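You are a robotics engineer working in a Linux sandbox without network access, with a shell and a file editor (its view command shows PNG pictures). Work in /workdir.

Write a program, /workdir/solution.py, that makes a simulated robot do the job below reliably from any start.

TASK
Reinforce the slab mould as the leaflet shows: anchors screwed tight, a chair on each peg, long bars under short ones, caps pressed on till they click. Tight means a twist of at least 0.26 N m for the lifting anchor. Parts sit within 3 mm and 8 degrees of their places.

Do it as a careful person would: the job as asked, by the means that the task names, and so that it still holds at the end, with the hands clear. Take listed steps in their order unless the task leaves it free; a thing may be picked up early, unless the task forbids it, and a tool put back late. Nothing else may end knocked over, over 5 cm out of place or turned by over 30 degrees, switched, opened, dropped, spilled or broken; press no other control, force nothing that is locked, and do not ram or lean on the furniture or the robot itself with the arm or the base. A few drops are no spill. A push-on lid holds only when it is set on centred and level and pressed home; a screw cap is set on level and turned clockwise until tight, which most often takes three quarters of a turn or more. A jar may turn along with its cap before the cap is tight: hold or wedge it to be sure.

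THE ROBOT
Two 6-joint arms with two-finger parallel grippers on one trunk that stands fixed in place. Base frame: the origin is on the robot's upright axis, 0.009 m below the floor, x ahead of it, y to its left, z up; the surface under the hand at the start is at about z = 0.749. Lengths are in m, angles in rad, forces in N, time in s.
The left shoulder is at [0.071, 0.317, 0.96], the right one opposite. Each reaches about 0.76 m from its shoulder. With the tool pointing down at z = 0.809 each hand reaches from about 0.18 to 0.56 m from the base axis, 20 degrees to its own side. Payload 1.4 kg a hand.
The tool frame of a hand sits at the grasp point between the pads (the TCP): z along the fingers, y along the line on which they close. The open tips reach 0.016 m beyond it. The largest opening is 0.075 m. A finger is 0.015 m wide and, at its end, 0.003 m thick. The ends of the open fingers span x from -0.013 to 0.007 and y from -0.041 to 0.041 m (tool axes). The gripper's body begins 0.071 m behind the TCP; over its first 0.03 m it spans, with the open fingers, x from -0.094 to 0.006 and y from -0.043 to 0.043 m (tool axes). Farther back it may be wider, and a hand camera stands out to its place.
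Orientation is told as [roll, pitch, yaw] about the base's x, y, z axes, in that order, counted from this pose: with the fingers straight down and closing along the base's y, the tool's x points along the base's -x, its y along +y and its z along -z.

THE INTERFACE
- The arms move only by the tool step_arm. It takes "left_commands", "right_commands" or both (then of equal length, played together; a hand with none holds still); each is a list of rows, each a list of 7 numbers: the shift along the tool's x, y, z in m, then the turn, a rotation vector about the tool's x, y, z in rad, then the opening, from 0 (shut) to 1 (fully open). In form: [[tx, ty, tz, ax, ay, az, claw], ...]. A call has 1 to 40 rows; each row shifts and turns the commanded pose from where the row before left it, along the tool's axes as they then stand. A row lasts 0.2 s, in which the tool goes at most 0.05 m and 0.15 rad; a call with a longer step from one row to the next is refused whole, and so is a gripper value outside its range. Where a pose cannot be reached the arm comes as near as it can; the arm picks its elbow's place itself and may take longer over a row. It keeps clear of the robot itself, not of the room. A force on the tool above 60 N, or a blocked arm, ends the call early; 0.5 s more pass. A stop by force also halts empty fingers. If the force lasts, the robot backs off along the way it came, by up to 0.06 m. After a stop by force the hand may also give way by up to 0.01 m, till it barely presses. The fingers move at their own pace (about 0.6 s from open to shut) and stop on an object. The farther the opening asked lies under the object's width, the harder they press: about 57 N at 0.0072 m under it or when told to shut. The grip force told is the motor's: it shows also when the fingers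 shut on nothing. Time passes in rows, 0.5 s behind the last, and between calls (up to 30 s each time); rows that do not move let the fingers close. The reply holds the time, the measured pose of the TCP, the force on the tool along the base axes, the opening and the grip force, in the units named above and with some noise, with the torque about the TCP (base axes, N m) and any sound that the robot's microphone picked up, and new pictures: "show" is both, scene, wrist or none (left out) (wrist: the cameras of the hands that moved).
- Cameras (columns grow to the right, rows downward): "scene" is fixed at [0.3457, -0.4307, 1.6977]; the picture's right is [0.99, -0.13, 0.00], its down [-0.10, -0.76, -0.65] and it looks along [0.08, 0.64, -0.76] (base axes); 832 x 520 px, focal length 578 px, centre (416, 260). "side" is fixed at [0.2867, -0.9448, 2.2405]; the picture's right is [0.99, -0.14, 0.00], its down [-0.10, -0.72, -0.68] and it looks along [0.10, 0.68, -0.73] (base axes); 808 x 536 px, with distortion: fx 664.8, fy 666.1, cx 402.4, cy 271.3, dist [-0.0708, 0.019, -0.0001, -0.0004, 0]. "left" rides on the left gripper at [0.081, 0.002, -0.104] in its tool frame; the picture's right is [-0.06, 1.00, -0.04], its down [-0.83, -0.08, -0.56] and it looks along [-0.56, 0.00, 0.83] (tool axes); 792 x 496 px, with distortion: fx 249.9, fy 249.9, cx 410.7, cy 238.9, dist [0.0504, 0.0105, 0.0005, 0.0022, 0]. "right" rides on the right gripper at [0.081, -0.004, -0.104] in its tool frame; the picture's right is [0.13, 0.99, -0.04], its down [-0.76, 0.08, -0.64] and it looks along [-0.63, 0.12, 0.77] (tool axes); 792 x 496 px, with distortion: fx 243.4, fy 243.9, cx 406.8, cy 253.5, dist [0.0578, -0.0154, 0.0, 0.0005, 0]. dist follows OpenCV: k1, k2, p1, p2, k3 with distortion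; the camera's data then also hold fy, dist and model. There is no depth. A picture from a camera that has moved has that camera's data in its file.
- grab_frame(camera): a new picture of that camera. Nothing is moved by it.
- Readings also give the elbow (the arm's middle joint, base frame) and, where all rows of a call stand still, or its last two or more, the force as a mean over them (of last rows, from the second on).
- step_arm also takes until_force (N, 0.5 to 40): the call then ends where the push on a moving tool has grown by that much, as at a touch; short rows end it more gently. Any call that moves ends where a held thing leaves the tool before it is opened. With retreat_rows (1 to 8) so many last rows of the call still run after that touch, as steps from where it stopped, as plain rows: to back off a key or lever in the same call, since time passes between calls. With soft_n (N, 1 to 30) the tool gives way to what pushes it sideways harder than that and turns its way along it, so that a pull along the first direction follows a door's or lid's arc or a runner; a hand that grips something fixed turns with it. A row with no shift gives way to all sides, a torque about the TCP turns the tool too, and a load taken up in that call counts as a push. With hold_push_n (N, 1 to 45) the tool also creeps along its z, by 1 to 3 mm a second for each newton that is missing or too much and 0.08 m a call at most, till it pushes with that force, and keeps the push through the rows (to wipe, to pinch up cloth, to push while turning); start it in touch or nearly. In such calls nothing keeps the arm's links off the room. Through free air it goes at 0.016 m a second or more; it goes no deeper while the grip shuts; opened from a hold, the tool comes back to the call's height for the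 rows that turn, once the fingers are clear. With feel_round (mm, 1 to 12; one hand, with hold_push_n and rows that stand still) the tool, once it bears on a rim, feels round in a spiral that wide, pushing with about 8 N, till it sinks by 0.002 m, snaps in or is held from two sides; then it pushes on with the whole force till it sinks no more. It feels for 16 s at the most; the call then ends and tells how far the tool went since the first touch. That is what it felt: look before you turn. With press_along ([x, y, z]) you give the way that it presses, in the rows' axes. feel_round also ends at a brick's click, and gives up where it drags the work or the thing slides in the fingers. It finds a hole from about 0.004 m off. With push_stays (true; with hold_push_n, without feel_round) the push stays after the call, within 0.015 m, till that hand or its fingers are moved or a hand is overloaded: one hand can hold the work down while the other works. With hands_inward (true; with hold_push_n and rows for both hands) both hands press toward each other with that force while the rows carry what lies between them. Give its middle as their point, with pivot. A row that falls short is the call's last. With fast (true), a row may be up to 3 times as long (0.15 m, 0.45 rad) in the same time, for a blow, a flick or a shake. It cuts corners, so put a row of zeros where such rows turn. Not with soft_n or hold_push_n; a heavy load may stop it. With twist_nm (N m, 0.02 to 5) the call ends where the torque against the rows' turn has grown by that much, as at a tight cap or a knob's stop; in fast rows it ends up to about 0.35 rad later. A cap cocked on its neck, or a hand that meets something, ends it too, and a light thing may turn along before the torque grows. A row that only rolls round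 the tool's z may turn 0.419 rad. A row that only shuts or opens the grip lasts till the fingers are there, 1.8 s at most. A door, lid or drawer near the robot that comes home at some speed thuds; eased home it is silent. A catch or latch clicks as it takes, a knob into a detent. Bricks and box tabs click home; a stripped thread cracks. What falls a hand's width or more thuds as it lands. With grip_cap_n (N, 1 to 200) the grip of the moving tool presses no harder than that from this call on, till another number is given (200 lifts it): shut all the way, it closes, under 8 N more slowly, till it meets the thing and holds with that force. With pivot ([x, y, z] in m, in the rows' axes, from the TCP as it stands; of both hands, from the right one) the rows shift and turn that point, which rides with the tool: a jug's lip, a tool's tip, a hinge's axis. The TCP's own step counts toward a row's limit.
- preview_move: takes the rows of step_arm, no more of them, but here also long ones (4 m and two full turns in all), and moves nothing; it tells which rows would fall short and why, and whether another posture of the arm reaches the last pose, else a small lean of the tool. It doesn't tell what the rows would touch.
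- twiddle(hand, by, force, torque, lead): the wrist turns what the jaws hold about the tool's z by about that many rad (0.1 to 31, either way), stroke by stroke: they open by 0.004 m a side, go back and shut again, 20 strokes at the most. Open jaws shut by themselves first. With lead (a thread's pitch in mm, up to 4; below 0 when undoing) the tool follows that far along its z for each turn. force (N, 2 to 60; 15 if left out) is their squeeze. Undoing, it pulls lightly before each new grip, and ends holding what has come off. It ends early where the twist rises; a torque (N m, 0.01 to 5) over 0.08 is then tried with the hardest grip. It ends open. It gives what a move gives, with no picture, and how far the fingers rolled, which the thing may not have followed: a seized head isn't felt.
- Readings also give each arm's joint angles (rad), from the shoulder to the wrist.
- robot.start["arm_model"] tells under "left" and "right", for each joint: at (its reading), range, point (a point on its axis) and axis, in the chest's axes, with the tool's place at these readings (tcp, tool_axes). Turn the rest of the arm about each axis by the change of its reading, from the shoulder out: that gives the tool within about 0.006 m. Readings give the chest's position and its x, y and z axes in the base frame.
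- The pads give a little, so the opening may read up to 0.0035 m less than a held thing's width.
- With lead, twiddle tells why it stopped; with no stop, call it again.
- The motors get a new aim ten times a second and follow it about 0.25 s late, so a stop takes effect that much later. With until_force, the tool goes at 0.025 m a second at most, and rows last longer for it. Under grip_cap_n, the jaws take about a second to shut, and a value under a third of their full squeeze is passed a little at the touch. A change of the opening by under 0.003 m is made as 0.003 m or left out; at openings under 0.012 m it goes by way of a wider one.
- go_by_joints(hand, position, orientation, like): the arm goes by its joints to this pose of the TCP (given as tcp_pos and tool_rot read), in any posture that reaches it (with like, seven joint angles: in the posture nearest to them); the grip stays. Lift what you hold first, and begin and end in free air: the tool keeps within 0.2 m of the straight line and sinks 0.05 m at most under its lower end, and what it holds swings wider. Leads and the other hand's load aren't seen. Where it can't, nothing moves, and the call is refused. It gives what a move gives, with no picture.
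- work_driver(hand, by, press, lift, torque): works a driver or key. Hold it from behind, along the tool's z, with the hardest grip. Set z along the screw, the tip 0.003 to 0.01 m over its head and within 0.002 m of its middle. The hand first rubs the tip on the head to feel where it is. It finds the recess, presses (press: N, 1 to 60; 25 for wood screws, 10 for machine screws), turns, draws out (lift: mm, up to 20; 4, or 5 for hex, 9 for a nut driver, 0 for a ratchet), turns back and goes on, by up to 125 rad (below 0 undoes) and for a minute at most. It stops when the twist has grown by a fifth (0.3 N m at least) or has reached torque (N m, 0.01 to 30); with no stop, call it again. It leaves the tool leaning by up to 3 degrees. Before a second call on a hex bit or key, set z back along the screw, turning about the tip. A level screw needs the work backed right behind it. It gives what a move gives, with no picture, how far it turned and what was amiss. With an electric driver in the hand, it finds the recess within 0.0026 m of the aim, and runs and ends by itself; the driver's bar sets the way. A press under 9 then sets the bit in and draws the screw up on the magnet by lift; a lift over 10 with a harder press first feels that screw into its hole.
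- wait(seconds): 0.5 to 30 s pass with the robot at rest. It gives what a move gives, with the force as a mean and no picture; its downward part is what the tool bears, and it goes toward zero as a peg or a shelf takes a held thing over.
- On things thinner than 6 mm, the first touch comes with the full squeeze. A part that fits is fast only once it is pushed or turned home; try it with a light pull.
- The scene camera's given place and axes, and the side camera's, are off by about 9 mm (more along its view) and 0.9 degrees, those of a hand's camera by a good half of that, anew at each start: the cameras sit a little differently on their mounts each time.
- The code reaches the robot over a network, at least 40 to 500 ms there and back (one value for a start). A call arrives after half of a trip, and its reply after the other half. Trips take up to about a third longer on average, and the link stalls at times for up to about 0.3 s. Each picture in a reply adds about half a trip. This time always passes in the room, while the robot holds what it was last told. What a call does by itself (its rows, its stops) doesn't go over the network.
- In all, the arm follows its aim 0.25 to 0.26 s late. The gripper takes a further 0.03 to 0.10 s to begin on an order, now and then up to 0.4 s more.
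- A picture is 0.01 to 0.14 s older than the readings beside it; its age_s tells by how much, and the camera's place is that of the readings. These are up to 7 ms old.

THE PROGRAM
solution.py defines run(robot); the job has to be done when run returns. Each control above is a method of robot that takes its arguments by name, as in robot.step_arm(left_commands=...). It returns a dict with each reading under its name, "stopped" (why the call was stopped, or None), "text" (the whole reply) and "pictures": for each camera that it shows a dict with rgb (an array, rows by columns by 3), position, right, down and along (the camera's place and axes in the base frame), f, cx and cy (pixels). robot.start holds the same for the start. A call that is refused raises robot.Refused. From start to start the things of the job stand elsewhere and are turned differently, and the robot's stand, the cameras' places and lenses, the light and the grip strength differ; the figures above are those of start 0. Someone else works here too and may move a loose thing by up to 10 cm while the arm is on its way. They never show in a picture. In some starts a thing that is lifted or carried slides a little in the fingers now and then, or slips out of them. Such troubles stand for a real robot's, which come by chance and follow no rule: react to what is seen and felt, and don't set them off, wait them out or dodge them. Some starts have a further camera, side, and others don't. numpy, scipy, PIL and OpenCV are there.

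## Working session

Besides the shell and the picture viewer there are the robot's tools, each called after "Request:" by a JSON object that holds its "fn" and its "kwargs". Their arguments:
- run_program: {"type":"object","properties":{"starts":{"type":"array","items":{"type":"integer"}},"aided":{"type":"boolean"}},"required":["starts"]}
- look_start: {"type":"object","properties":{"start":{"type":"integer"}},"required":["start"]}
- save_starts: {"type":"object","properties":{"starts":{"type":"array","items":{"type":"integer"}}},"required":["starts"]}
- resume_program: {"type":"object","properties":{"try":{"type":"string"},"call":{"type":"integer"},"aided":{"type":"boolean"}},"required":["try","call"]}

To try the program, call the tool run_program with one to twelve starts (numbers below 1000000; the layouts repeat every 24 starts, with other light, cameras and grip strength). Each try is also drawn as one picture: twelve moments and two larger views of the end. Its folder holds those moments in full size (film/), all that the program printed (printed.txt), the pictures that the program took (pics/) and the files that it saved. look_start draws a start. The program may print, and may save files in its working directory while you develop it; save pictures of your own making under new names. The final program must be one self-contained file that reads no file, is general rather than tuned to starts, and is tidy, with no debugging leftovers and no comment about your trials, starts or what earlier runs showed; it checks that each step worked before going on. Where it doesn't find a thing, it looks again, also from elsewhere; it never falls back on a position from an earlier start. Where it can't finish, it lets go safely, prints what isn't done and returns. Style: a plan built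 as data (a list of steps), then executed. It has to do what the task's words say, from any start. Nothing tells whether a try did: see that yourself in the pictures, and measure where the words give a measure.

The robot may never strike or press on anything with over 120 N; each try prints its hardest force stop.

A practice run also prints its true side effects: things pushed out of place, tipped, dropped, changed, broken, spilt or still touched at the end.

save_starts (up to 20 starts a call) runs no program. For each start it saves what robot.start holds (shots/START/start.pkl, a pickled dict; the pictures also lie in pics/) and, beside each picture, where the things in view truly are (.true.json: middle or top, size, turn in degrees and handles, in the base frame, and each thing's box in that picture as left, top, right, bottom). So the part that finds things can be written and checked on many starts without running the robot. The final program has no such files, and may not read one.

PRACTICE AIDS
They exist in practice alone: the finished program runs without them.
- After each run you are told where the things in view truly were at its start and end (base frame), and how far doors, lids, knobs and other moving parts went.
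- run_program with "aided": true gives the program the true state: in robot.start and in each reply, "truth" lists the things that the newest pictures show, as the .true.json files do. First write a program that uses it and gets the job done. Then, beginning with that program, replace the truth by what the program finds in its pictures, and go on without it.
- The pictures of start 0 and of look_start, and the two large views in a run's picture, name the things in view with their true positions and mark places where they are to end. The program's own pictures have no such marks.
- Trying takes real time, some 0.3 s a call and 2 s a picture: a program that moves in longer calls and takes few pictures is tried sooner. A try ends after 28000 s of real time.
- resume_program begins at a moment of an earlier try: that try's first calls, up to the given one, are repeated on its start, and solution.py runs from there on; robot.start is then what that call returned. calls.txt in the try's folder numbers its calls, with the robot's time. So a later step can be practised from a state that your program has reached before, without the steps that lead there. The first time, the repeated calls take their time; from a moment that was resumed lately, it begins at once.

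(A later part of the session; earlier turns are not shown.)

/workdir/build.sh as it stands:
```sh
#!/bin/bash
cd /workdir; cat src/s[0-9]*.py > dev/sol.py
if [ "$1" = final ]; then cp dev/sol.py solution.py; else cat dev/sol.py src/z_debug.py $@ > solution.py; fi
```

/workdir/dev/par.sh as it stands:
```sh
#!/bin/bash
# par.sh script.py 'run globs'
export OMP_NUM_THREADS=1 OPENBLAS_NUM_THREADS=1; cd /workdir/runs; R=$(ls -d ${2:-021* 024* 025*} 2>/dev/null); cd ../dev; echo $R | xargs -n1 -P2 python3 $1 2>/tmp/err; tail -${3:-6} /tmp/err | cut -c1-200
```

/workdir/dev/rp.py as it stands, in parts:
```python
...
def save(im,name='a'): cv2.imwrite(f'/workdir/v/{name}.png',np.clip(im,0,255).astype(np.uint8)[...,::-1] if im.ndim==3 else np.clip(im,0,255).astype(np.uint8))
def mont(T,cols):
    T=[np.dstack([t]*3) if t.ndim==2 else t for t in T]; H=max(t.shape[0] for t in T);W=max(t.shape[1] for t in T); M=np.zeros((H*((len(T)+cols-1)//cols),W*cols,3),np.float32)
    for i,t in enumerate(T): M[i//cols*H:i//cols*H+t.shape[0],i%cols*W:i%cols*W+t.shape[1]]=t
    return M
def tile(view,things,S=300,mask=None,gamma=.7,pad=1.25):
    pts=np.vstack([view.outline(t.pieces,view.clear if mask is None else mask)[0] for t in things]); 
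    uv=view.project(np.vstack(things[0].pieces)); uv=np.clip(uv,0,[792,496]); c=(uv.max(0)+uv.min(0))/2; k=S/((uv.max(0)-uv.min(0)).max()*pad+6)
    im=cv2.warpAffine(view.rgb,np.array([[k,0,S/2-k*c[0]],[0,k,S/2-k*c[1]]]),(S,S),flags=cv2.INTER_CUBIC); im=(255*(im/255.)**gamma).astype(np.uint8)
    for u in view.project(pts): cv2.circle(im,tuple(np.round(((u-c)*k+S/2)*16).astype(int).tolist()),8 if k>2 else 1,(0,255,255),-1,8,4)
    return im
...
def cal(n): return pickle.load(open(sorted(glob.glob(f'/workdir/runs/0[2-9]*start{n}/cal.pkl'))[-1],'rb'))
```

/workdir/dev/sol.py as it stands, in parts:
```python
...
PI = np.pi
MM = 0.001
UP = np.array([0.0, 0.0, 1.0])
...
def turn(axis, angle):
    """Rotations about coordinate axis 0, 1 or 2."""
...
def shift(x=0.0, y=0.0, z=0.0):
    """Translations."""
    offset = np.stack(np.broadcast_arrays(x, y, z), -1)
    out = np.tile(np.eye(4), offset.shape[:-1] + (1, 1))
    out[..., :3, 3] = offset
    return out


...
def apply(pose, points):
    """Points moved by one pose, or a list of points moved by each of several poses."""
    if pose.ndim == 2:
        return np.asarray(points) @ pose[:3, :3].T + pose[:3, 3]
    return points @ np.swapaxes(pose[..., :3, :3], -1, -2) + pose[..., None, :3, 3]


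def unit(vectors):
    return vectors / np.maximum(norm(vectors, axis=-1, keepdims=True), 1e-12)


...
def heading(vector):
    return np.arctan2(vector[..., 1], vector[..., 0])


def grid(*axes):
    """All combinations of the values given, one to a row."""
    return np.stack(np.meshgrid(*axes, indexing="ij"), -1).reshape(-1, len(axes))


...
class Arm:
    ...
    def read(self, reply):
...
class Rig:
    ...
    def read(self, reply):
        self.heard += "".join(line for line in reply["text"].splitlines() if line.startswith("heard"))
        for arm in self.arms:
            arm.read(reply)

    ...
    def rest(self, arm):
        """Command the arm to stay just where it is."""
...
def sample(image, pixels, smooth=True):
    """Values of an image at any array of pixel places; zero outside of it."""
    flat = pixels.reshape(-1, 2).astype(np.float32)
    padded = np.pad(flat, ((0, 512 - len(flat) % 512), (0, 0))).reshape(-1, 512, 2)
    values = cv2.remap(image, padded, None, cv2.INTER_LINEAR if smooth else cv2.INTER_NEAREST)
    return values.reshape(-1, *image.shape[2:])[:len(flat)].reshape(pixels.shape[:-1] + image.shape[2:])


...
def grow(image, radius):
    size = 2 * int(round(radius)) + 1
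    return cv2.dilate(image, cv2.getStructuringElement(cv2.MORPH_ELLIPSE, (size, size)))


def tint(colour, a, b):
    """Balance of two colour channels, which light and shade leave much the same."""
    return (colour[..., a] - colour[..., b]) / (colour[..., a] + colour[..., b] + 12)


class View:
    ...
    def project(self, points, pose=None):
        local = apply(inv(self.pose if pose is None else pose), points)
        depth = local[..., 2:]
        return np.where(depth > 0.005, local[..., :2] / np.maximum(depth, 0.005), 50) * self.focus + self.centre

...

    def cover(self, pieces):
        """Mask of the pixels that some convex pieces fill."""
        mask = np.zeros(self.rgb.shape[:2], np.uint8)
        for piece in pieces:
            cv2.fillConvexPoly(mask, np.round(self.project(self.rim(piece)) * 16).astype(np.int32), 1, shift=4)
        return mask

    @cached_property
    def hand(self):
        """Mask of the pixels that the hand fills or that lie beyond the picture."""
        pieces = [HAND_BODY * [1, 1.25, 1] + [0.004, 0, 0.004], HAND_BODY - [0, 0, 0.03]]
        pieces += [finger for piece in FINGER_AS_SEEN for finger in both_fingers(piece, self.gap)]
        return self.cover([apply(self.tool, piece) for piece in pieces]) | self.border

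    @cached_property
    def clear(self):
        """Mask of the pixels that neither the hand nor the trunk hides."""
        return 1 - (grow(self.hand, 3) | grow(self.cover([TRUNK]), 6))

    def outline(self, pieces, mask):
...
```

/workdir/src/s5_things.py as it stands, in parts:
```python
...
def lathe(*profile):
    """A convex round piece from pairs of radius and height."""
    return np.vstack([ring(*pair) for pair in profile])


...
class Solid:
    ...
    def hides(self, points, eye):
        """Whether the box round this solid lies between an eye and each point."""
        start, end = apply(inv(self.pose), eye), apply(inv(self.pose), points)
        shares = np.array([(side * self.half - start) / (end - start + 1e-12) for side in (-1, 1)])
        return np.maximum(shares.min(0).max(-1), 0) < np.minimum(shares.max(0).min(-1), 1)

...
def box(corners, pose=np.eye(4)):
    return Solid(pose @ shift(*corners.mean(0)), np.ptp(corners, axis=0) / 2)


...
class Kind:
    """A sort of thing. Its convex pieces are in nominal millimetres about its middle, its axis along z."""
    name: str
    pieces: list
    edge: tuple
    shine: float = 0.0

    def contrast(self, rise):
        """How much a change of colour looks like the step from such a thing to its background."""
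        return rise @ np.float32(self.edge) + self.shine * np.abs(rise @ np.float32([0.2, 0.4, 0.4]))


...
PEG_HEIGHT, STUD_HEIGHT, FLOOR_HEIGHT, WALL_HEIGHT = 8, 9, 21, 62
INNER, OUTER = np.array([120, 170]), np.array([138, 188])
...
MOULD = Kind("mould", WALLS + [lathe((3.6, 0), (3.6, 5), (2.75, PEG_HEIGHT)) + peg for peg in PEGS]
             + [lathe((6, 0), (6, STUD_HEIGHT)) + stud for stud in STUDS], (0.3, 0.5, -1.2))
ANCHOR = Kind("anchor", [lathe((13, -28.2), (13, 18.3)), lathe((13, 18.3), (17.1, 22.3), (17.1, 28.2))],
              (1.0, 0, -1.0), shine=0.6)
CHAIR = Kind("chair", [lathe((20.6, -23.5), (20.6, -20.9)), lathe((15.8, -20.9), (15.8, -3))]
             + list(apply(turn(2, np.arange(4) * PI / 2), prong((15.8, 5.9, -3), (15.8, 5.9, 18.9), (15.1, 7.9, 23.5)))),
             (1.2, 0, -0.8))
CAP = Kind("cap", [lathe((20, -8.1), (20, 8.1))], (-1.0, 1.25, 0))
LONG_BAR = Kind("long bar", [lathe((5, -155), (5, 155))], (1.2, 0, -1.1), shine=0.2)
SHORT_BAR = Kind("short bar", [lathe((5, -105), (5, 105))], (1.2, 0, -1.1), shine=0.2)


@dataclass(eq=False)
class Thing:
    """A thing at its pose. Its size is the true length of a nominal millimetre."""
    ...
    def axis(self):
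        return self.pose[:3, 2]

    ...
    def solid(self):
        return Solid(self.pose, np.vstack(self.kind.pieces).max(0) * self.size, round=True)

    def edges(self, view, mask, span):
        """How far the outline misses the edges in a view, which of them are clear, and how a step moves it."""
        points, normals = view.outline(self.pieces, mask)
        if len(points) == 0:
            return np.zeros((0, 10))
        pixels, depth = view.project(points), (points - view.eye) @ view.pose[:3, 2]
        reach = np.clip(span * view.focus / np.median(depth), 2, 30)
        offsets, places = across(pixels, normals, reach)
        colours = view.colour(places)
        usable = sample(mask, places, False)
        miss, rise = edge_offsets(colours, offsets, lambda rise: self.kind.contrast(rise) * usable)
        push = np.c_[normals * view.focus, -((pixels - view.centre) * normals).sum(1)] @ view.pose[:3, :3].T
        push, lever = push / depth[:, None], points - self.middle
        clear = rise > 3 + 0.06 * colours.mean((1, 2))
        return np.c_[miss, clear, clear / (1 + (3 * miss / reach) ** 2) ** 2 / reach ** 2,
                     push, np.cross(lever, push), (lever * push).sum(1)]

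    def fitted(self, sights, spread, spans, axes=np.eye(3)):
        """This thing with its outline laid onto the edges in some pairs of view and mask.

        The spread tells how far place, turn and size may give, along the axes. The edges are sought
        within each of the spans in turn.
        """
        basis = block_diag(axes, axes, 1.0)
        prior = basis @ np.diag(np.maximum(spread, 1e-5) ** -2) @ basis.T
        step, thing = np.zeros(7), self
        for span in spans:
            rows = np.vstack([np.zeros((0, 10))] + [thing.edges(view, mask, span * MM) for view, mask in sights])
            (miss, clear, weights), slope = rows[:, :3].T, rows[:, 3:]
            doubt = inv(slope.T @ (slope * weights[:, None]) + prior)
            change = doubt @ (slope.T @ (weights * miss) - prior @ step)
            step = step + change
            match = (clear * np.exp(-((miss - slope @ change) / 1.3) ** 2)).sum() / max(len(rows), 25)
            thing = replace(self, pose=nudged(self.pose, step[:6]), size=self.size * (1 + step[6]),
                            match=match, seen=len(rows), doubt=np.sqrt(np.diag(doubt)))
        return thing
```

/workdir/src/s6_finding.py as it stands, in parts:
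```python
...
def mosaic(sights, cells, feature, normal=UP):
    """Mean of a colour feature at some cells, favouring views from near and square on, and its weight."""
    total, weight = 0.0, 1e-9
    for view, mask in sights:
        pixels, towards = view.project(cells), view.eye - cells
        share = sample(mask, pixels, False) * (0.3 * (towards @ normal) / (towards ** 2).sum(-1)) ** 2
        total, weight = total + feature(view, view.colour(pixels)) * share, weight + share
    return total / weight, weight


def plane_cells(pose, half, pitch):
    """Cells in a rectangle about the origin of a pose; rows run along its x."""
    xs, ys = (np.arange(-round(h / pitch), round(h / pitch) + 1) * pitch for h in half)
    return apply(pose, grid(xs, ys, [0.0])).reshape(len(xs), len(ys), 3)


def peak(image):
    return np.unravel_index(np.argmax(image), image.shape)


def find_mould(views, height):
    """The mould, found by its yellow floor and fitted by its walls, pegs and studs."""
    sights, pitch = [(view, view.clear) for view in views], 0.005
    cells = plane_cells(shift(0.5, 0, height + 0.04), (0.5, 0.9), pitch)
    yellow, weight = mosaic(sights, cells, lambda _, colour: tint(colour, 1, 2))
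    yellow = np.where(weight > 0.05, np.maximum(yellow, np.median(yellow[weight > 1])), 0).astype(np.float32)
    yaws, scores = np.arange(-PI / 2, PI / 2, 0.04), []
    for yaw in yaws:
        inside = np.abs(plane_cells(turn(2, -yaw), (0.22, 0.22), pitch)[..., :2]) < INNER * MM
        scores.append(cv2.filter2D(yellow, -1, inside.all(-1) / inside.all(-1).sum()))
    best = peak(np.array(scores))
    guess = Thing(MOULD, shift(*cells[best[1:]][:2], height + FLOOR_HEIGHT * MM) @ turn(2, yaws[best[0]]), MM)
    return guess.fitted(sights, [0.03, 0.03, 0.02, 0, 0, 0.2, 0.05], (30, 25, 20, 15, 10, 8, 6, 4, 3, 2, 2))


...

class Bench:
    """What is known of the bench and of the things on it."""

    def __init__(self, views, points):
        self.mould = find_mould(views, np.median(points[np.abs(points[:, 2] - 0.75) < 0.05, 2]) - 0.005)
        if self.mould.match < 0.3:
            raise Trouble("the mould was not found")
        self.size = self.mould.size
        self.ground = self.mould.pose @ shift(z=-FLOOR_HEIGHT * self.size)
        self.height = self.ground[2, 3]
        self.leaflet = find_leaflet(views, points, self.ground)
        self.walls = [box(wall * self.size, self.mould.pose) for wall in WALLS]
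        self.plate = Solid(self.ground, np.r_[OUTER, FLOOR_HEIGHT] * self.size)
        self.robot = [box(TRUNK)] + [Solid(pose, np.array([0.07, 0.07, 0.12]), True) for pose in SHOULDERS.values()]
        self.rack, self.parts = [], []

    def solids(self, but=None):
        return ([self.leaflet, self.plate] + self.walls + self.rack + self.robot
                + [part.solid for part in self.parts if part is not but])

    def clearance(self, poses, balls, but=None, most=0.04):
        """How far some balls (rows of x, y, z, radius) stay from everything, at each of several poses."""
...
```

View /workdir/v/a.png

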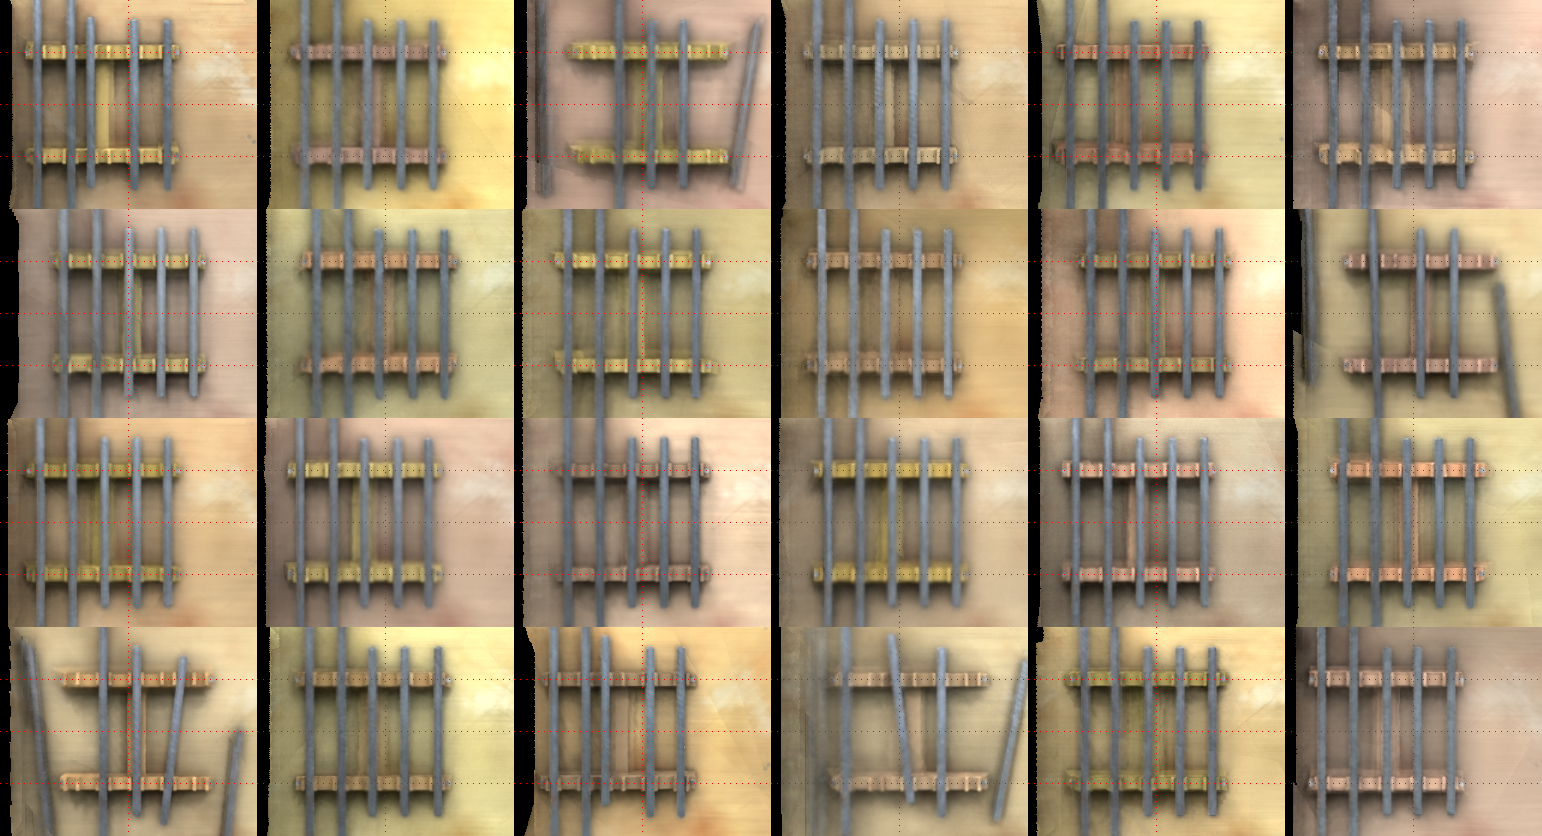

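```bash
cd /workdir; python3 - <<'E'
p='src/s5_things.py'; s=open(p).read()
s=s.replace('''    edge: tuple
    shine: float = 0.0
''','''    edge: tuple
    shine: float = 0.0
    tilts: tuple = (PI / 2,)
''')
s=s.replace('''    """A sort of thing. Its convex pieces are in nominal millimetres about its middle, its axis along z."""''','''    """A sort of thing: convex pieces in nominal millimetres about its middle and its z axis, the change of
    colour at its outline, and the tilts at which it can rest."""''')
s=s.replace('''    def contrast(self, rise):''','''    @cached_property
    def half(self):
        return np.vstack(self.pieces).max(0)

    def contrast(self, rise):''')
s=s.replace("(1.0, 0, -1.0), shine=0.6)","(1.0, 0, -1.0), shine=0.6, tilts=(0, PI / 2 - 0.081, PI))")
s=s.replace("(1.2, 0, -0.8))","(1.2, 0, -0.8), tilts=(0, PI / 2 + 0.13, PI))")
s=s.replace("(-1.0, 1.25, 0))","(-1.0, 1.25, 0), tilts=(0, PI / 2))")
s=s.replace('''SHORT_BAR = Kind("short bar", [lathe((5, -105), (5, 105))], (1.2, 0, -1.1), shine=0.2)
''','''SHORT_BAR = Kind("short bar", [lathe((5, -105), (5, 105))], (1.2, 0, -1.1), shine=0.2)
BARS = (LONG_BAR, SHORT_BAR)
''')
s=s.replace("np.vstack(self.kind.pieces).max(0) * self.size, round=True)","self.kind.half * self.size, round=True)")
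s=s.replace('''    def edges(self, view''','''    def resting(self, spot, yaw, tilt):
        """This thing as it would rest on a spot."""
        turned = replace(self, pose=turn(2, yaw) @ turn(1, tilt))
        return replace(self, pose=shift(*spot - UP * np.vstack(turned.pieces)[:, 2].min()) @ turned.pose)

    def edges(self, view''')
open(p,'w').write(s)

p='src/s6_finding.py'; s=open(p).read()
s=s.replace('''class Bench:''','''def find_rack(sights, ground, size):
    """The two rails and the spine of the bars' rack, which stands in line with the mould."""
    cells = plane_cells(ground @ shift(0, 330 * size, 18 * size), (84 * size, 136 * size), 2 * size)
    colour, _ = mosaic(sights, cells, lambda colour: np.moveaxis(colour, -1, 0))
    off_rail = np.abs(np.abs(np.arange(-84, 85, 2)) - 65)
    step = np.abs(colour[:, off_rail < 7].mean(1) - colour[:, np.abs(off_rail - 15) < 4].mean(1)).sum(0)
    middle = 330 + 2 * (np.argmax(np.convolve(np.minimum(step, np.median(step)), np.ones(97), "valid")) - 20)
    return [box((grid(xs, [-half, half], [0, top]) + [0, middle, 0]) * size, ground)
            for xs, half, top in (([-75, -55], 102, 25), ([55, 75], 102, 25), ([-55, 55], 18, 7))]


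class Bench:''')
s=s.replace("lambda _, colour:","lambda colour:").replace("feature(view, view.colour(pixels))","feature(view.colour(pixels))")
s=s.replace('''        self.rack, self.parts = [], []
''','''        self.parts = []
        sights = [(view, self.unhidden(view)) for view in views]
        self.rack = find_rack(sights, self.ground, self.size)
        tints, weight = mosaic(sights, plane_cells(self.ground, (0.2, 0.55), 0.01),
                               lambda colour: np.array([tint(colour, 0, 1), tint(colour, 0, 2)]))
        self.tints = np.median(tints[:, weight > np.median(weight)], 1)
''')
s+='''
    def unhidden(self, view, thing=None, but=None):
        """Mask of a view without the known parts, and without what hides a thing (or else the bench top)."""
        solids = self.walls + [self.leaflet]
        if thing is not None:
            solids = [solid for solid in solids + [self.plate]
                      if solid.hides(thing.solid.corners + 3 * MM * UP, view.eye).any()]
        pieces = [solid.corners for solid in solids] + [part.solid.corners for part in self.parts if part is not but]
        return view.clear & (1 - grow(view.cover(pieces), 1))

    def sights(self, views, thing, count, but=None):
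        """The views that show a thing best and from different sides, each with its mask."""
        points, ranked = apply(thing.pose, grid([0], [0], np.linspace(-1, 1, 9)) * thing.solid.half), []
        for view in views:
            seen = sample(view.clear, view.project(points), False) > 0
            for solid in self.walls + [self.leaflet]:
                seen &= ~solid.hides(points, view.eye)
            towards = view.eye - thing.middle
            ranked.append((seen.mean() * np.sqrt(abs(towards[2])) / norm(towards) ** 1.5, unit(towards), view))
        chosen = []
        for worth, side, view in sorted(ranked, key=lambda entry: -entry[0]):
            if worth > 0.6 and len(chosen) < count and all(norm(side - other) > 0.25 for other, _ in chosen):
                chosen.append((side, view))
        return [(view, self.unhidden(view, thing, but)) for _, view in chosen]

    def likeness(self, kind, colour):
        """How much a colour is that of a kind of part and not of the bench: red for caps, else grey."""
        if kind is CAP:
            return np.clip((tint(colour, 0, 1) - self.tints[0] - 0.05) / 0.15, 0, 1)
        return np.clip(1.3 * (0.8 - tint(colour, 0, 2) / self.tints[1]), 0, 1)

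    def dropped(self, points):
        """Points let down onto the mould's floor or the bench top."""
        inside = (np.abs(apply(inv(self.ground), points)[..., :2]) < OUTER * self.size).all(-1)
        return points * [1, 1, 0] + UP * (self.height + inside[..., None] * FLOOR_HEIGHT * self.size)


def spots(bench, views, kind, count):
    """Places and directions in which the views show something like a kind of part, the likeliest first."""
    pitch = 0.003
    cells = bench.dropped(plane_cells(bench.ground @ shift(0.08), (0.35, 0.63), pitch))
    image, weight = mosaic([(view, bench.unhidden(view)) for view in views], cells + 0.014 * UP,
                           lambda colour: bench.likeness(kind, colour))
    image = np.float32(image * np.minimum(weight / 0.1, 1))
    length, radius = (kind.half[2], 6) if kind in BARS else (0, 15)
    yaws, scores = np.arange(0, PI, 4 / length) if length else [0], []
    for yaw in yaws:
        x, y, _ = np.moveaxis(plane_cells(turn(2, -yaw), [(length + 45) * bench.size] * 2, pitch) / bench.size, -1, 0)
        away = np.hypot(np.maximum(np.abs(x) - length, 0), y) / radius
        inside, around = away < 1, (away > 1.8) & (away < 2.8)
        scores.append(cv2.filter2D(image, -1, inside / inside.sum() - around / around.sum()))
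    score, best, found = np.max(scores, 0), np.argmax(scores, 0), []
    while len(found) < count and score.max() > 0.12:
        spot, yaw = cells[peak(score)], yaws[best[peak(score)]] + heading(bench.ground[:3, 0])
        found.append((spot, yaw))
        local = np.abs(apply(inv(shift(*spot) @ turn(2, yaw)), cells)) / bench.size
        score[np.hypot(np.maximum(local[..., 0] - length, 0), local[..., 1]) < 2 * radius] = 0
    return found


def recognise(bench, views, kinds, spot, yaw):
    """The part that best fits what the views show at a spot."""
    guesses = []
    for kind in kinds:
        thing = Thing(kind, np.eye(4), bench.size)
        if kind in BARS:
            guesses += [thing.resting(spot + UP * rise * MM, yaw, PI / 2) for rise in (0, 8, 16)]
        else:
            guesses += [thing.resting(spot, angle, tilt) for tilt in kind.tilts for angle in
                        (np.arange(10) * PI / 5 if tilt % PI else np.arange(3 if kind is CHAIR else 1) * PI / 6)]
    sights = bench.sights(views, guesses[0], 6)
    guesses = [guess.fitted(sights[:3], *freedom(guess, 0.01, 0.3), (9, 6, 4, 3)) for guess in guesses]
    guesses = sorted(guesses, key=lambda guess: -guess.match)[:3]
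    return max((guess.fitted(sights, *freedom(guess, 0.005, 0.15), (5, 3, 2, 2)) for guess in guesses),
               key=lambda guess: guess.match)


def freedom(thing, slide, swing):
    """Spread and axes for fitting a resting part. A bar may also lie higher, lower or aslant."""
    loose = thing.kind in BARS
    axes = turn(2, heading(thing.axis))[:3, :3]
    return np.array([slide, slide, slide / 2 * loose, 0, swing / 10 * loose, swing, 0]), axes
'''
s=s.replace("[0.03, 0.03, 0.02, 0, 0, 0.2, 0.05], (30,","[0.03, 0.03, 0.02, 0, 0, 0.2, 0.05], np.eye(3), (30,")
open(p,'w').write(s)
p='src/s5_things.py'; s=open(p).read()
s=s.replace("def fitted(self, sights, spread, spans, axes=np.eye(3)):","def fitted(self, sights, spread, axes, spans):")
open(p,'w').write(s)
E
./build.sh; cd dev; cat >> rp.py <<'E'
def bench_of(n):
    rig,b,views,truth=cal(n); fm,fl=sol.find_mould,sol.find_leaflet; sol.find_mould=lambda *a: replace(b.mould,kind=MOULD); sol.find_leaflet=lambda *a: b.leaflet
    b=Bench(views,np.array([[0,0,.75]])); sol.find_mould,sol.find_leaflet=fm,fl; return rig,b,views,truth
E
cat > t14.py <<'E'
from rp import *
for n in sys.argv[1:]:
    rig,b,views,truth=bench_of(n[-3:]); t=time.time(); o=f'{n} rack {apply(inv(b.ground),b.rack[0].pose[:3,3])[1]/b.size:.0f}'
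    for kinds,c in (([CAP],6),([LONG_BAR],2),([SHORT_BAR],3),([CHAIR,ANCHOR],8)):
        F=[recognise(b,views,kinds,*s) for s in spots(b,views,kinds[0],c+3)]
        o+='\n   '+' '.join(f'{f.kind.name[:2]}{int(np.arccos(f.axis[2])/1.4)}:{f.match:.2f}' for f in F)
        b.parts+=sorted(F,key=lambda f:-f.match)[:c]
    print(o,round(time.time()-t))
E
./par.sh t14.py '021* 024_start24[18]'
```

```text
021_start244 rack 306
   ca0:0.70 ca0:0.66 ca0:0.79 ca0:0.79 ca0:0.77 ca0:0.76 ca1:0.16 ca1:0.04 ca0:0.00
   lo1:0.75 lo1:0.80 lo1:0.19 lo1:0.54 lo1:0.56
   sh1:0.82 sh1:0.87 sh1:0.84 sh1:0.51 sh1:0.44 sh1:0.35
   ch0:0.93 ch0:0.91 ch0:0.93 ch0:0.85 ch0:0.84 an1:0.84 ch0:0.84 ch1:0.31 an1:0.19 an1:0.49 an1:0.39 9
021_start240 rack 302
   ca0:0.74 ca0:0.73 ca0:0.74 ca0:0.67 ca0:0.85 ca0:0.74 ca1:0.15
   lo1:0.75 lo1:0.82 lo1:0.55 lo1:0.54 lo1:0.55
   sh1:0.83 sh1:0.83 sh1:0.79 sh1:0.42 sh1:0.13 sh1:0.31
   ch0:0.87 ch0:0.89 ch0:0.86 ch0:0.85 ch0:0.88 an1:0.43 an1:0.53 ch0:0.88 an1:0.37 an1:0.33 an1:0.46 11
024_start241 rack 324
   ca0:0.74 ca0:0.78 ca0:0.65 ca0:0.82 ca0:0.68 ca0:0.76
   lo1:0.88 lo1:0.90 lo1:0.61 lo1:0.63 lo1:0.59
   sh1:0.87 sh1:0.89 sh1:0.89 sh1:0.39 sh1:0.32 sh1:0.15
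   ch0:0.92 ch0:0.90 ch0:0.89 ch0:0.94 ch0:0.93 an1:0.49 ch0:0.91 an1:0.47 an1:0.49 an1:0.67 an1:0.30 9
024_start248 rack 328
   ca0:0.69 ca0:0.78 ca0:0.76 ca0:0.74 ca0:0.78 ca0:0.80
   lo1:0.86 lo1:0.82 lo1:0.63 lo1:0.61 lo1:0.60
   sh1:0.87 sh1:0.84 sh1:0.86 sh1:0.34 sh1:0.42 sh1:0.36
   ch0:0.90 ch0:0.90 ch0:0.88 ch0:0.93 ch0:0.88 ch0:0.87 an1:0.86 an1:0.45 an1:0.47 an1:0.37 an1:0.35 9
```

```bash
cd /workdir/dev; rm -f ../v/a.png; cat > t15.py <<'E'
from rp import *
T=[]
for n in sys.argv[1:]:
    rig,b,views,truth=bench_of(n[-3:])
    for kinds,c in (([CAP],6),([LONG_BAR],2),([SHORT_BAR],3),([CHAIR,ANCHOR],8)):
        F=[recognise(b,views,kinds,*s) for s in spots(b,views,kinds[0],c+(c==8))]
        for f in F:
            if f.kind is ANCHOR or f.kind is CHAIR and f.match<.6:
                print(n,f.match,f.middle); S=b.sights(views,f,6); S=(S*4)[:4]
                T+=[tile(v,[f],200,m,pad=1.5) for v,m in S]
        b.parts+=sorted(F,key=lambda f:-f.match)[:c]
save(mont(T,8))
E
python3 t15.py 240 241 244 248
```

```text
240 0.4300352635521544 [ 0.4881 -0.0492  0.7567]
240 0.528759646600866 [0.5611 0.1242 0.7567]
240 0.36758799471093023 [0.5677 0.1537 0.7567]
241 0.4914869095763886 [ 0.3257 -0.4205  0.7515]
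241 0.4700513578908193 [ 0.3255 -0.2903  0.7515]
241 0.48673497507028135 [0.7904 0.2281 0.7515]
244 0.8375393669478399 [ 0.1568 -0.4795  0.7542]
244 0.3101217613868278 [ 0.066  -0.4341  0.7568]
244 0.18779541181691786 [ 0.9424 -0.1984  0.7542]
248 0.8593910720086655 [0.6134 0.0134 0.7519]
248 0.454520544433165 [0.7863 0.2634 0.7519]
248 0.4734125904525636 [0.2243 0.0167 0.7519]
```

View /workdir/v/a.png

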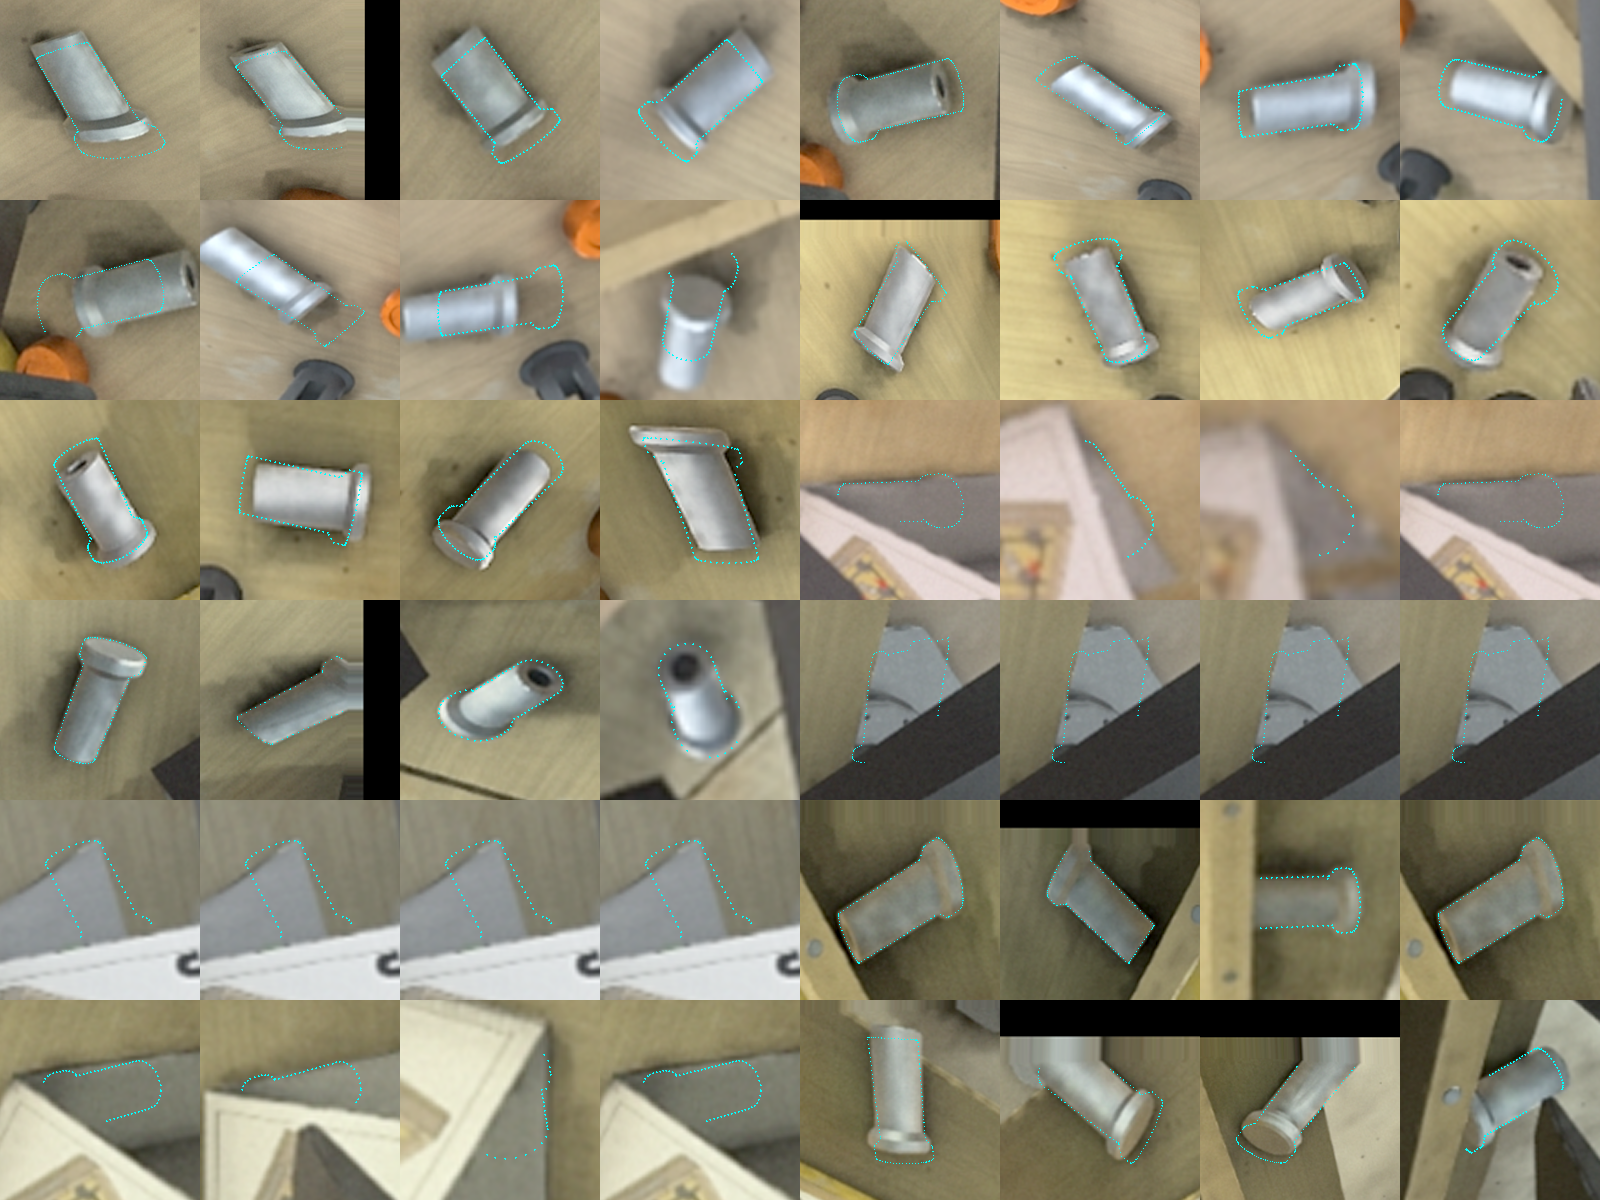

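```bash
cd /workdir; python3 - <<'E'
p='src/s6_finding.py'; s=open(p).read()
i=s.index('def spots(')
s=s[:i]+'''def spots(image, cells, length, radius):
    """Places and directions in which a mosaic shows a stroke of some half length and radius, best first."""
    pitch = norm(cells[1, 0] - cells[0, 0])
    yaws, scores = np.arange(0, PI, 0.004 / (length + 0.001)), []
    for yaw in yaws:
        x, y, _ = np.moveaxis(plane_cells(turn(2, -yaw), [length + 3 * radius] * 2, pitch), -1, 0)
        away = np.hypot(np.maximum(np.abs(x) - length, 0), y) / radius
        inside, around = away < 1, (away > 1.8) & (away < 2.8)
        scores.append(cv2.filter2D(image, -1, inside / inside.sum() - around / around.sum()))
    score, best = np.max(scores, 0), np.argmax(scores, 0)
    while score.max() > 0.12:
        spot, yaw = cells[peak(score)], yaws[best[peak(score)]] + heading(cells[1, 0] - cells[0, 0])
        yield spot, yaw
        local = np.abs(apply(inv(shift(*spot) @ turn(2, yaw)), cells))
        score[np.hypot(np.maximum(local[..., 0] - length, 0), local[..., 1]) < 2 * radius] = 0


def freedom(thing, slide, swing):
    """Spread and axes for fitting a resting part. A bar may also lie higher, lower or aslant."""
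    loose = thing.kind in BARS
    axes = turn(2, heading(thing.axis))[:3, :3]
    return np.array([slide, slide, slide / 2 * loose, 0, swing / 10 * loose, swing, 0]), axes


def recognise(bench, views, kind, tilt, spot, yaw):
    """The part of some kind and tilt that best fits what the views show at a spot."""
    if kind in BARS:
        starts = grid([0], [0, 8, 16], [0])
    elif tilt % PI == 0:
        starts = grid([0], [0], np.arange(3 if kind is CHAIR else 1) * PI / 6)
    elif kind is ANCHOR:
        starts = grid([-8, 0, 8], [0], [0, PI])
    else:
        starts = grid([0], [0], np.arange(10) * PI / 5)
    guesses = [Thing(kind, np.eye(4), bench.size).resting(spot + apply(turn(2, yaw), [x, 0, z]) * MM, yaw + angle, tilt)
               for x, z, angle in starts]
    sights = bench.sights(views, guesses[0], 6)
    best = max((guess.fitted(sights[:3], *freedom(guess, 0.01, 0.3), (9, 6, 4, 3)) for guess in guesses),
               key=lambda guess: guess.match)
    return best.fitted(sights, *freedom(best, 0.005, 0.15), (5, 3, 2, 2))


def find_parts(bench, views, wanted):
    """Add parts of the wanted kinds to the bench. Returns the kinds still missing, and doubtful finds."""
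    wanted, doubtful = list(wanted), []
    cells = bench.dropped(plane_cells(bench.ground @ shift(0.08), (0.35, 0.63), 0.003))
    for attempt, kind in itertools.product(range(3), (CAP, LONG_BAR, SHORT_BAR, CHAIR, ANCHOR)):
        if kind not in wanted or attempt >= len(kind.tilts):
            continue
        image, weight = mosaic([(view, bench.unhidden(view)) for view in views], cells + 0.014 * UP,
                               lambda colour: bench.likeness(kind, colour))
        radius = np.clip(kind.half[0], 6, 14)
        length = max(kind.half[2] - radius, 0) * abs(np.sin(kind.tilts[attempt]))
        found = spots(np.float32(image * np.minimum(weight / 0.1, 1)), cells, length * bench.size, radius * bench.size)
        for spot, yaw in itertools.islice(found, len(wanted) + 4):
            part = recognise(bench, views, kind, kind.tilts[attempt], spot, yaw)
            if part.match < 0.62:
                doubtful.append(part)
                continue
            bench.parts.append(part)
            wanted.remove(kind)
            if kind not in wanted:
                break
    return wanted, sorted(doubtful, key=lambda part: -part.match)
'''
s=s.replace('''        self.walls = [box''','''        self.stand = np.vstack([self.leaflet.corners, self.leaflet.corners * [1, 1, 0] + UP * self.height
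                                - 0.15 * self.leaflet.pose[:3, 2] * [1, 1, 0]])
        self.walls = [box''')
s=s.replace('''        solids = self.walls + [self.leaflet]
        if thing is not None:
            solids = [solid for solid in solids + [self.plate]
                      if solid.hides(thing.solid.corners + 3 * MM * UP, view.eye).any()]
        pieces = [solid.corners for solid in solids] + [part.solid.corners for part in self.parts if part is not but]
        return view.clear & (1 - grow(view.cover(pieces), 1))
''','''        solids = self.walls
        if thing is not None:
            solids = [solid for solid in solids + [self.plate]
                      if solid.hides(thing.solid.corners + 3 * MM * UP, view.eye).any()]
        solids = solids + [part.solid for part in self.parts if part is not but]
        return view.clear & (1 - grow(view.cover([self.stand] + [solid.corners for solid in solids]), 1))
''')
open(p,'w').write(s)
p='src/s5_things.py'; s=open(p).read()
s=s.replace("tilts=(0, PI / 2 - 0.081, PI)","tilts=(PI / 2 - 0.081, 0, PI)")
open(p,'w').write(s)
E
./build.sh; cd dev; cat > t14.py <<'E'
from rp import *
ALL=[CAP]*6+[CHAIR]*6+[ANCHOR]*2+[LONG_BAR]*2+[SHORT_BAR]*3
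for n in sys.argv[1:]:
    rig,b,views,truth=bench_of(n[-3:]); t=time.time(); w,d=find_parts(b,views,ALL)
    f=lambda F:' '.join(f'{f.kind.name[:2]}{int(np.arccos(f.axis[2])/1.4)}:{f.match:.2f}/{f.seen}' for f in F)
    print(n[-3:],round(time.time()-t),[k.name for k in w],f([min([p for p in b.parts if p.kind is k],key=lambda p:p.match) for k in (CAP,CHAIR,LONG_BAR,SHORT_BAR)]+[p for p in b.parts if p.kind is ANCHOR]),'|',f(d[:2]))
    pickle.dump([(p.kind.name,p.pose) for p in b.parts],open(f'../runs/{n}/parts.pkl','wb'))
E
./par.sh t14.py
```

```text
244 4 [] ca0:0.65/137 ch0:0.84/631 lo1:0.75/651 sh1:0.82/1083 an1:0.85/281 an1:0.83/485 | ch0:0.29/382
240 4 [] ca0:0.67/382 ch0:0.84/802 lo1:0.75/1182 sh1:0.79/1181 an1:0.80/701 an1:0.81/596 | ch0:0.21/756 ch0:0.19/776
241 4 [] ca0:0.66/334 ch0:0.89/577 lo1:0.88/1160 sh1:0.87/1152 an1:0.85/515 an1:0.88/541 | ch0:0.26/557 ch0:0.25/578
242 4 [] ca0:0.69/418 ch0:0.89/626 lo1:0.74/1024 sh1:0.81/785 an1:0.89/424 an1:0.88/221 | sh1:0.55/390 ch0:0.30/533
243 4 [] ca0:0.62/330 ch0:0.78/347 lo1:0.72/1559 sh1:0.78/997 an1:0.89/527 an1:0.85/412 | ch0:0.22/567 ch0:0.20/317
245 4 [] ca0:0.70/346 ch0:0.86/410 lo1:0.77/1406 sh1:0.83/1099 an1:0.88/471 an1:0.86/473 | ch0:0.23/530 ch0:0.22/549
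246 4 [] ca0:0.67/342 ch0:0.86/620 lo1:0.78/1442 sh1:0.84/1353 an1:0.82/587 an1:0.75/528 | 
247 4 [] ca0:0.70/476 ch0:0.81/520 lo1:0.84/1364 sh1:0.85/989 an1:0.82/479 an1:0.84/541 | ch0:0.26/617 ch0:0.23/620
248 3 [] ca0:0.69/350 ch0:0.87/423 lo1:0.82/1423 sh1:0.84/1101 an1:0.91/272 an1:0.79/537 | 
249 6 ['chair'] ca0:0.66/513 ch0:0.79/379 lo1:0.84/1747 sh1:0.86/1229 an1:0.86/581 an1:0.90/453 | ch0:0.56/330 ch1:0.34/370
250 4 [] ca0:0.66/210 ch0:0.90/555 lo1:0.85/1449 sh1:0.86/1104 an1:0.85/560 an1:0.85/529 | ch0:0.24/595 ch0:0.22/622
251 4 [] ca0:0.73/340 ch0:0.87/506 lo1:0.69/743 sh1:0.88/875 an1:0.87/484 an1:0.87/408 | ch0:0.29/520 ch0:0.28/524
252 4 [] ca0:0.73/370 ch0:0.76/514 lo1:0.76/1655 sh1:0.84/1319 an1:0.87/489 an1:0.90/461 | ch0:0.26/674 ch0:0.24/470
253 4 [] ca0:0.73/321 ch0:0.85/569 lo1:0.76/1326 sh1:0.84/1120 an1:0.86/147 an1:0.78/503 | 
254 4 [] ca0:0.72/447 ch0:0.86/683 lo1:0.81/1656 sh1:0.81/1259 an1:0.85/600 an1:0.84/576 | ch0:0.24/668 ch0:0.23/681
255 5 ['anchor'] ca0:0.73/350 ch0:0.80/571 lo1:0.84/1156 sh1:0.85/1033 an1:0.85/499 | an1:0.55/357 an2:0.25/334
256 4 [] ca0:0.67/203 ch0:0.75/716 lo1:0.78/1592 sh1:0.73/977 an1:0.79/605 an1:0.84/504 | ch0:0.20/641 ch0:0.16/717
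258 4 [] ca0:0.76/322 ch0:0.83/559 lo1:0.79/878 sh1:0.85/869 an1:0.80/465 an1:0.75/484 | ch0:0.21/528
257 4 [] ca0:0.71/339 ch0:0.80/523 lo1:0.82/1465 sh1:0.77/1196 an1:0.80/508 an1:0.82/509 | ch0:0.24/549 ch0:0.23/596
259 4 [] ca0:0.68/401 ch0:0.79/632 lo1:0.86/1518 sh1:0.84/1236 an1:0.87/609 an1:0.68/593 | ch0:0.26/704 ch0:0.17/686
260 5 ['cap'] ca0:0.74/389 ch0:0.88/231 lo1:0.78/1396 sh1:0.81/1155 an1:0.92/547 an1:0.86/514 | ca0:0.57/353 ch0:0.20/660
261 4 [] ca0:0.71/438 ch0:0.83/679 lo1:0.71/1125 sh1:0.78/990 an1:0.88/464 an1:0.80/533 | lo1:0.61/1398 lo1:0.59/1394
262 4 [] ca0:0.70/471 ch0:0.86/564 lo1:0.84/1527 sh1:0.83/1001 an1:0.87/629 an1:0.88/692 | ch0:0.24/729 ch0:0.13/790
263 4 [] ca0:0.65/500 ch0:0.88/756 lo1:0.79/1707 sh1:0.87/1293 an1:0.82/549 an1:0.83/462 | ch0:0.21/595 ch0:0.17/448
```

```bash
cd /workdir/dev; rm -f ../v/a.png; cat > t15.py <<'E'
from rp import *
ALL=[CAP]*6+[CHAIR]*6+[ANCHOR]*2+[LONG_BAR]*2+[SHORT_BAR]*3
T=[]
for n in sys.argv[1:]:
    rig,b,views,truth=bench_of(n[-3:]); w,d=find_parts(b,views,ALL)
    for f in [d[0] if w else min([p for p in b.parts if p.kind is ANCHOR],key=lambda p:p.match),max([p for p in b.parts if p.kind is CAP],key=lambda p:p.seen)]:
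        S=b.sights(views,f,6,f); S=(S*4)[:4]
        T+=[tile(v,[f],200,m,pad=1.3) for v,m in S]
    for k in (CAP,CHAIR,ANCHOR):
        print(k.name,[(round(g.size/b.size,3),round((g.middle-p.middle)[2]*1e3,1)) for p in b.parts if p.kind is k for g in [p.fitted(b.sights(views,p,8,p),[.003,.003,.003,0,0,.1,.05],np.eye(3),(2,2,1.5,1.5))]])
save(mont(T,8))
E
python3 t15.py 249 255 260 259 | sed 's/np.float64//g'
```

```text
cap [((0.976), (-0.9)), ((0.975), (-0.7)), ((0.975), (-0.8)), ((0.973), (-0.8)), ((0.975), (-0.8)), ((0.972), (-0.4))]
chair [((0.994), (-0.4)), ((0.995), (-0.3)), ((0.993), (-0.3)), ((0.992), (-0.5)), ((0.989), (-0.5))]
anchor [((0.997), (0.2)), ((0.993), (-0.0))]
cap [((0.987), (-0.8)), ((0.973), (-0.8)), ((0.976), (-1.0)), ((0.981), (-0.9)), ((0.978), (-0.7)), ((0.973), (-0.7))]
chair [((0.995), (-0.6)), ((0.991), (-0.6)), ((0.992), (-0.8)), ((0.996), (-0.5)), ((0.992), (-0.7)), ((0.992), (-0.4))]
anchor [((0.998), (-0.3))]
cap [((0.973), (-1.1)), ((0.972), (-1.1)), ((0.974), (-0.8)), ((0.976), (-0.8)), ((0.97), (-1.0))]
chair [((0.994), (-0.5)), ((0.994), (-0.4)), ((0.992), (-1.0)), ((0.995), (-0.6)), ((0.99), (-0.4)), ((0.993), (-0.8))]
anchor [((1.0), (-0.3)), ((1.0), (-0.3))]
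cap [((0.975), (-1.1)), ((0.978), (-1.0)), ((0.974), (-0.9)), ((0.975), (-0.8)), ((0.985), (-0.6)), ((0.981), (-0.6))]
chair [((0.991), (-0.6)), ((0.991), (-0.3)), ((0.991), (-0.4)), ((0.994), (-0.3)), ((0.994), (-0.3)), ((0.994), (-0.4))]
anchor [((0.997), (0.1)), ((0.993), (-0.2))]
```

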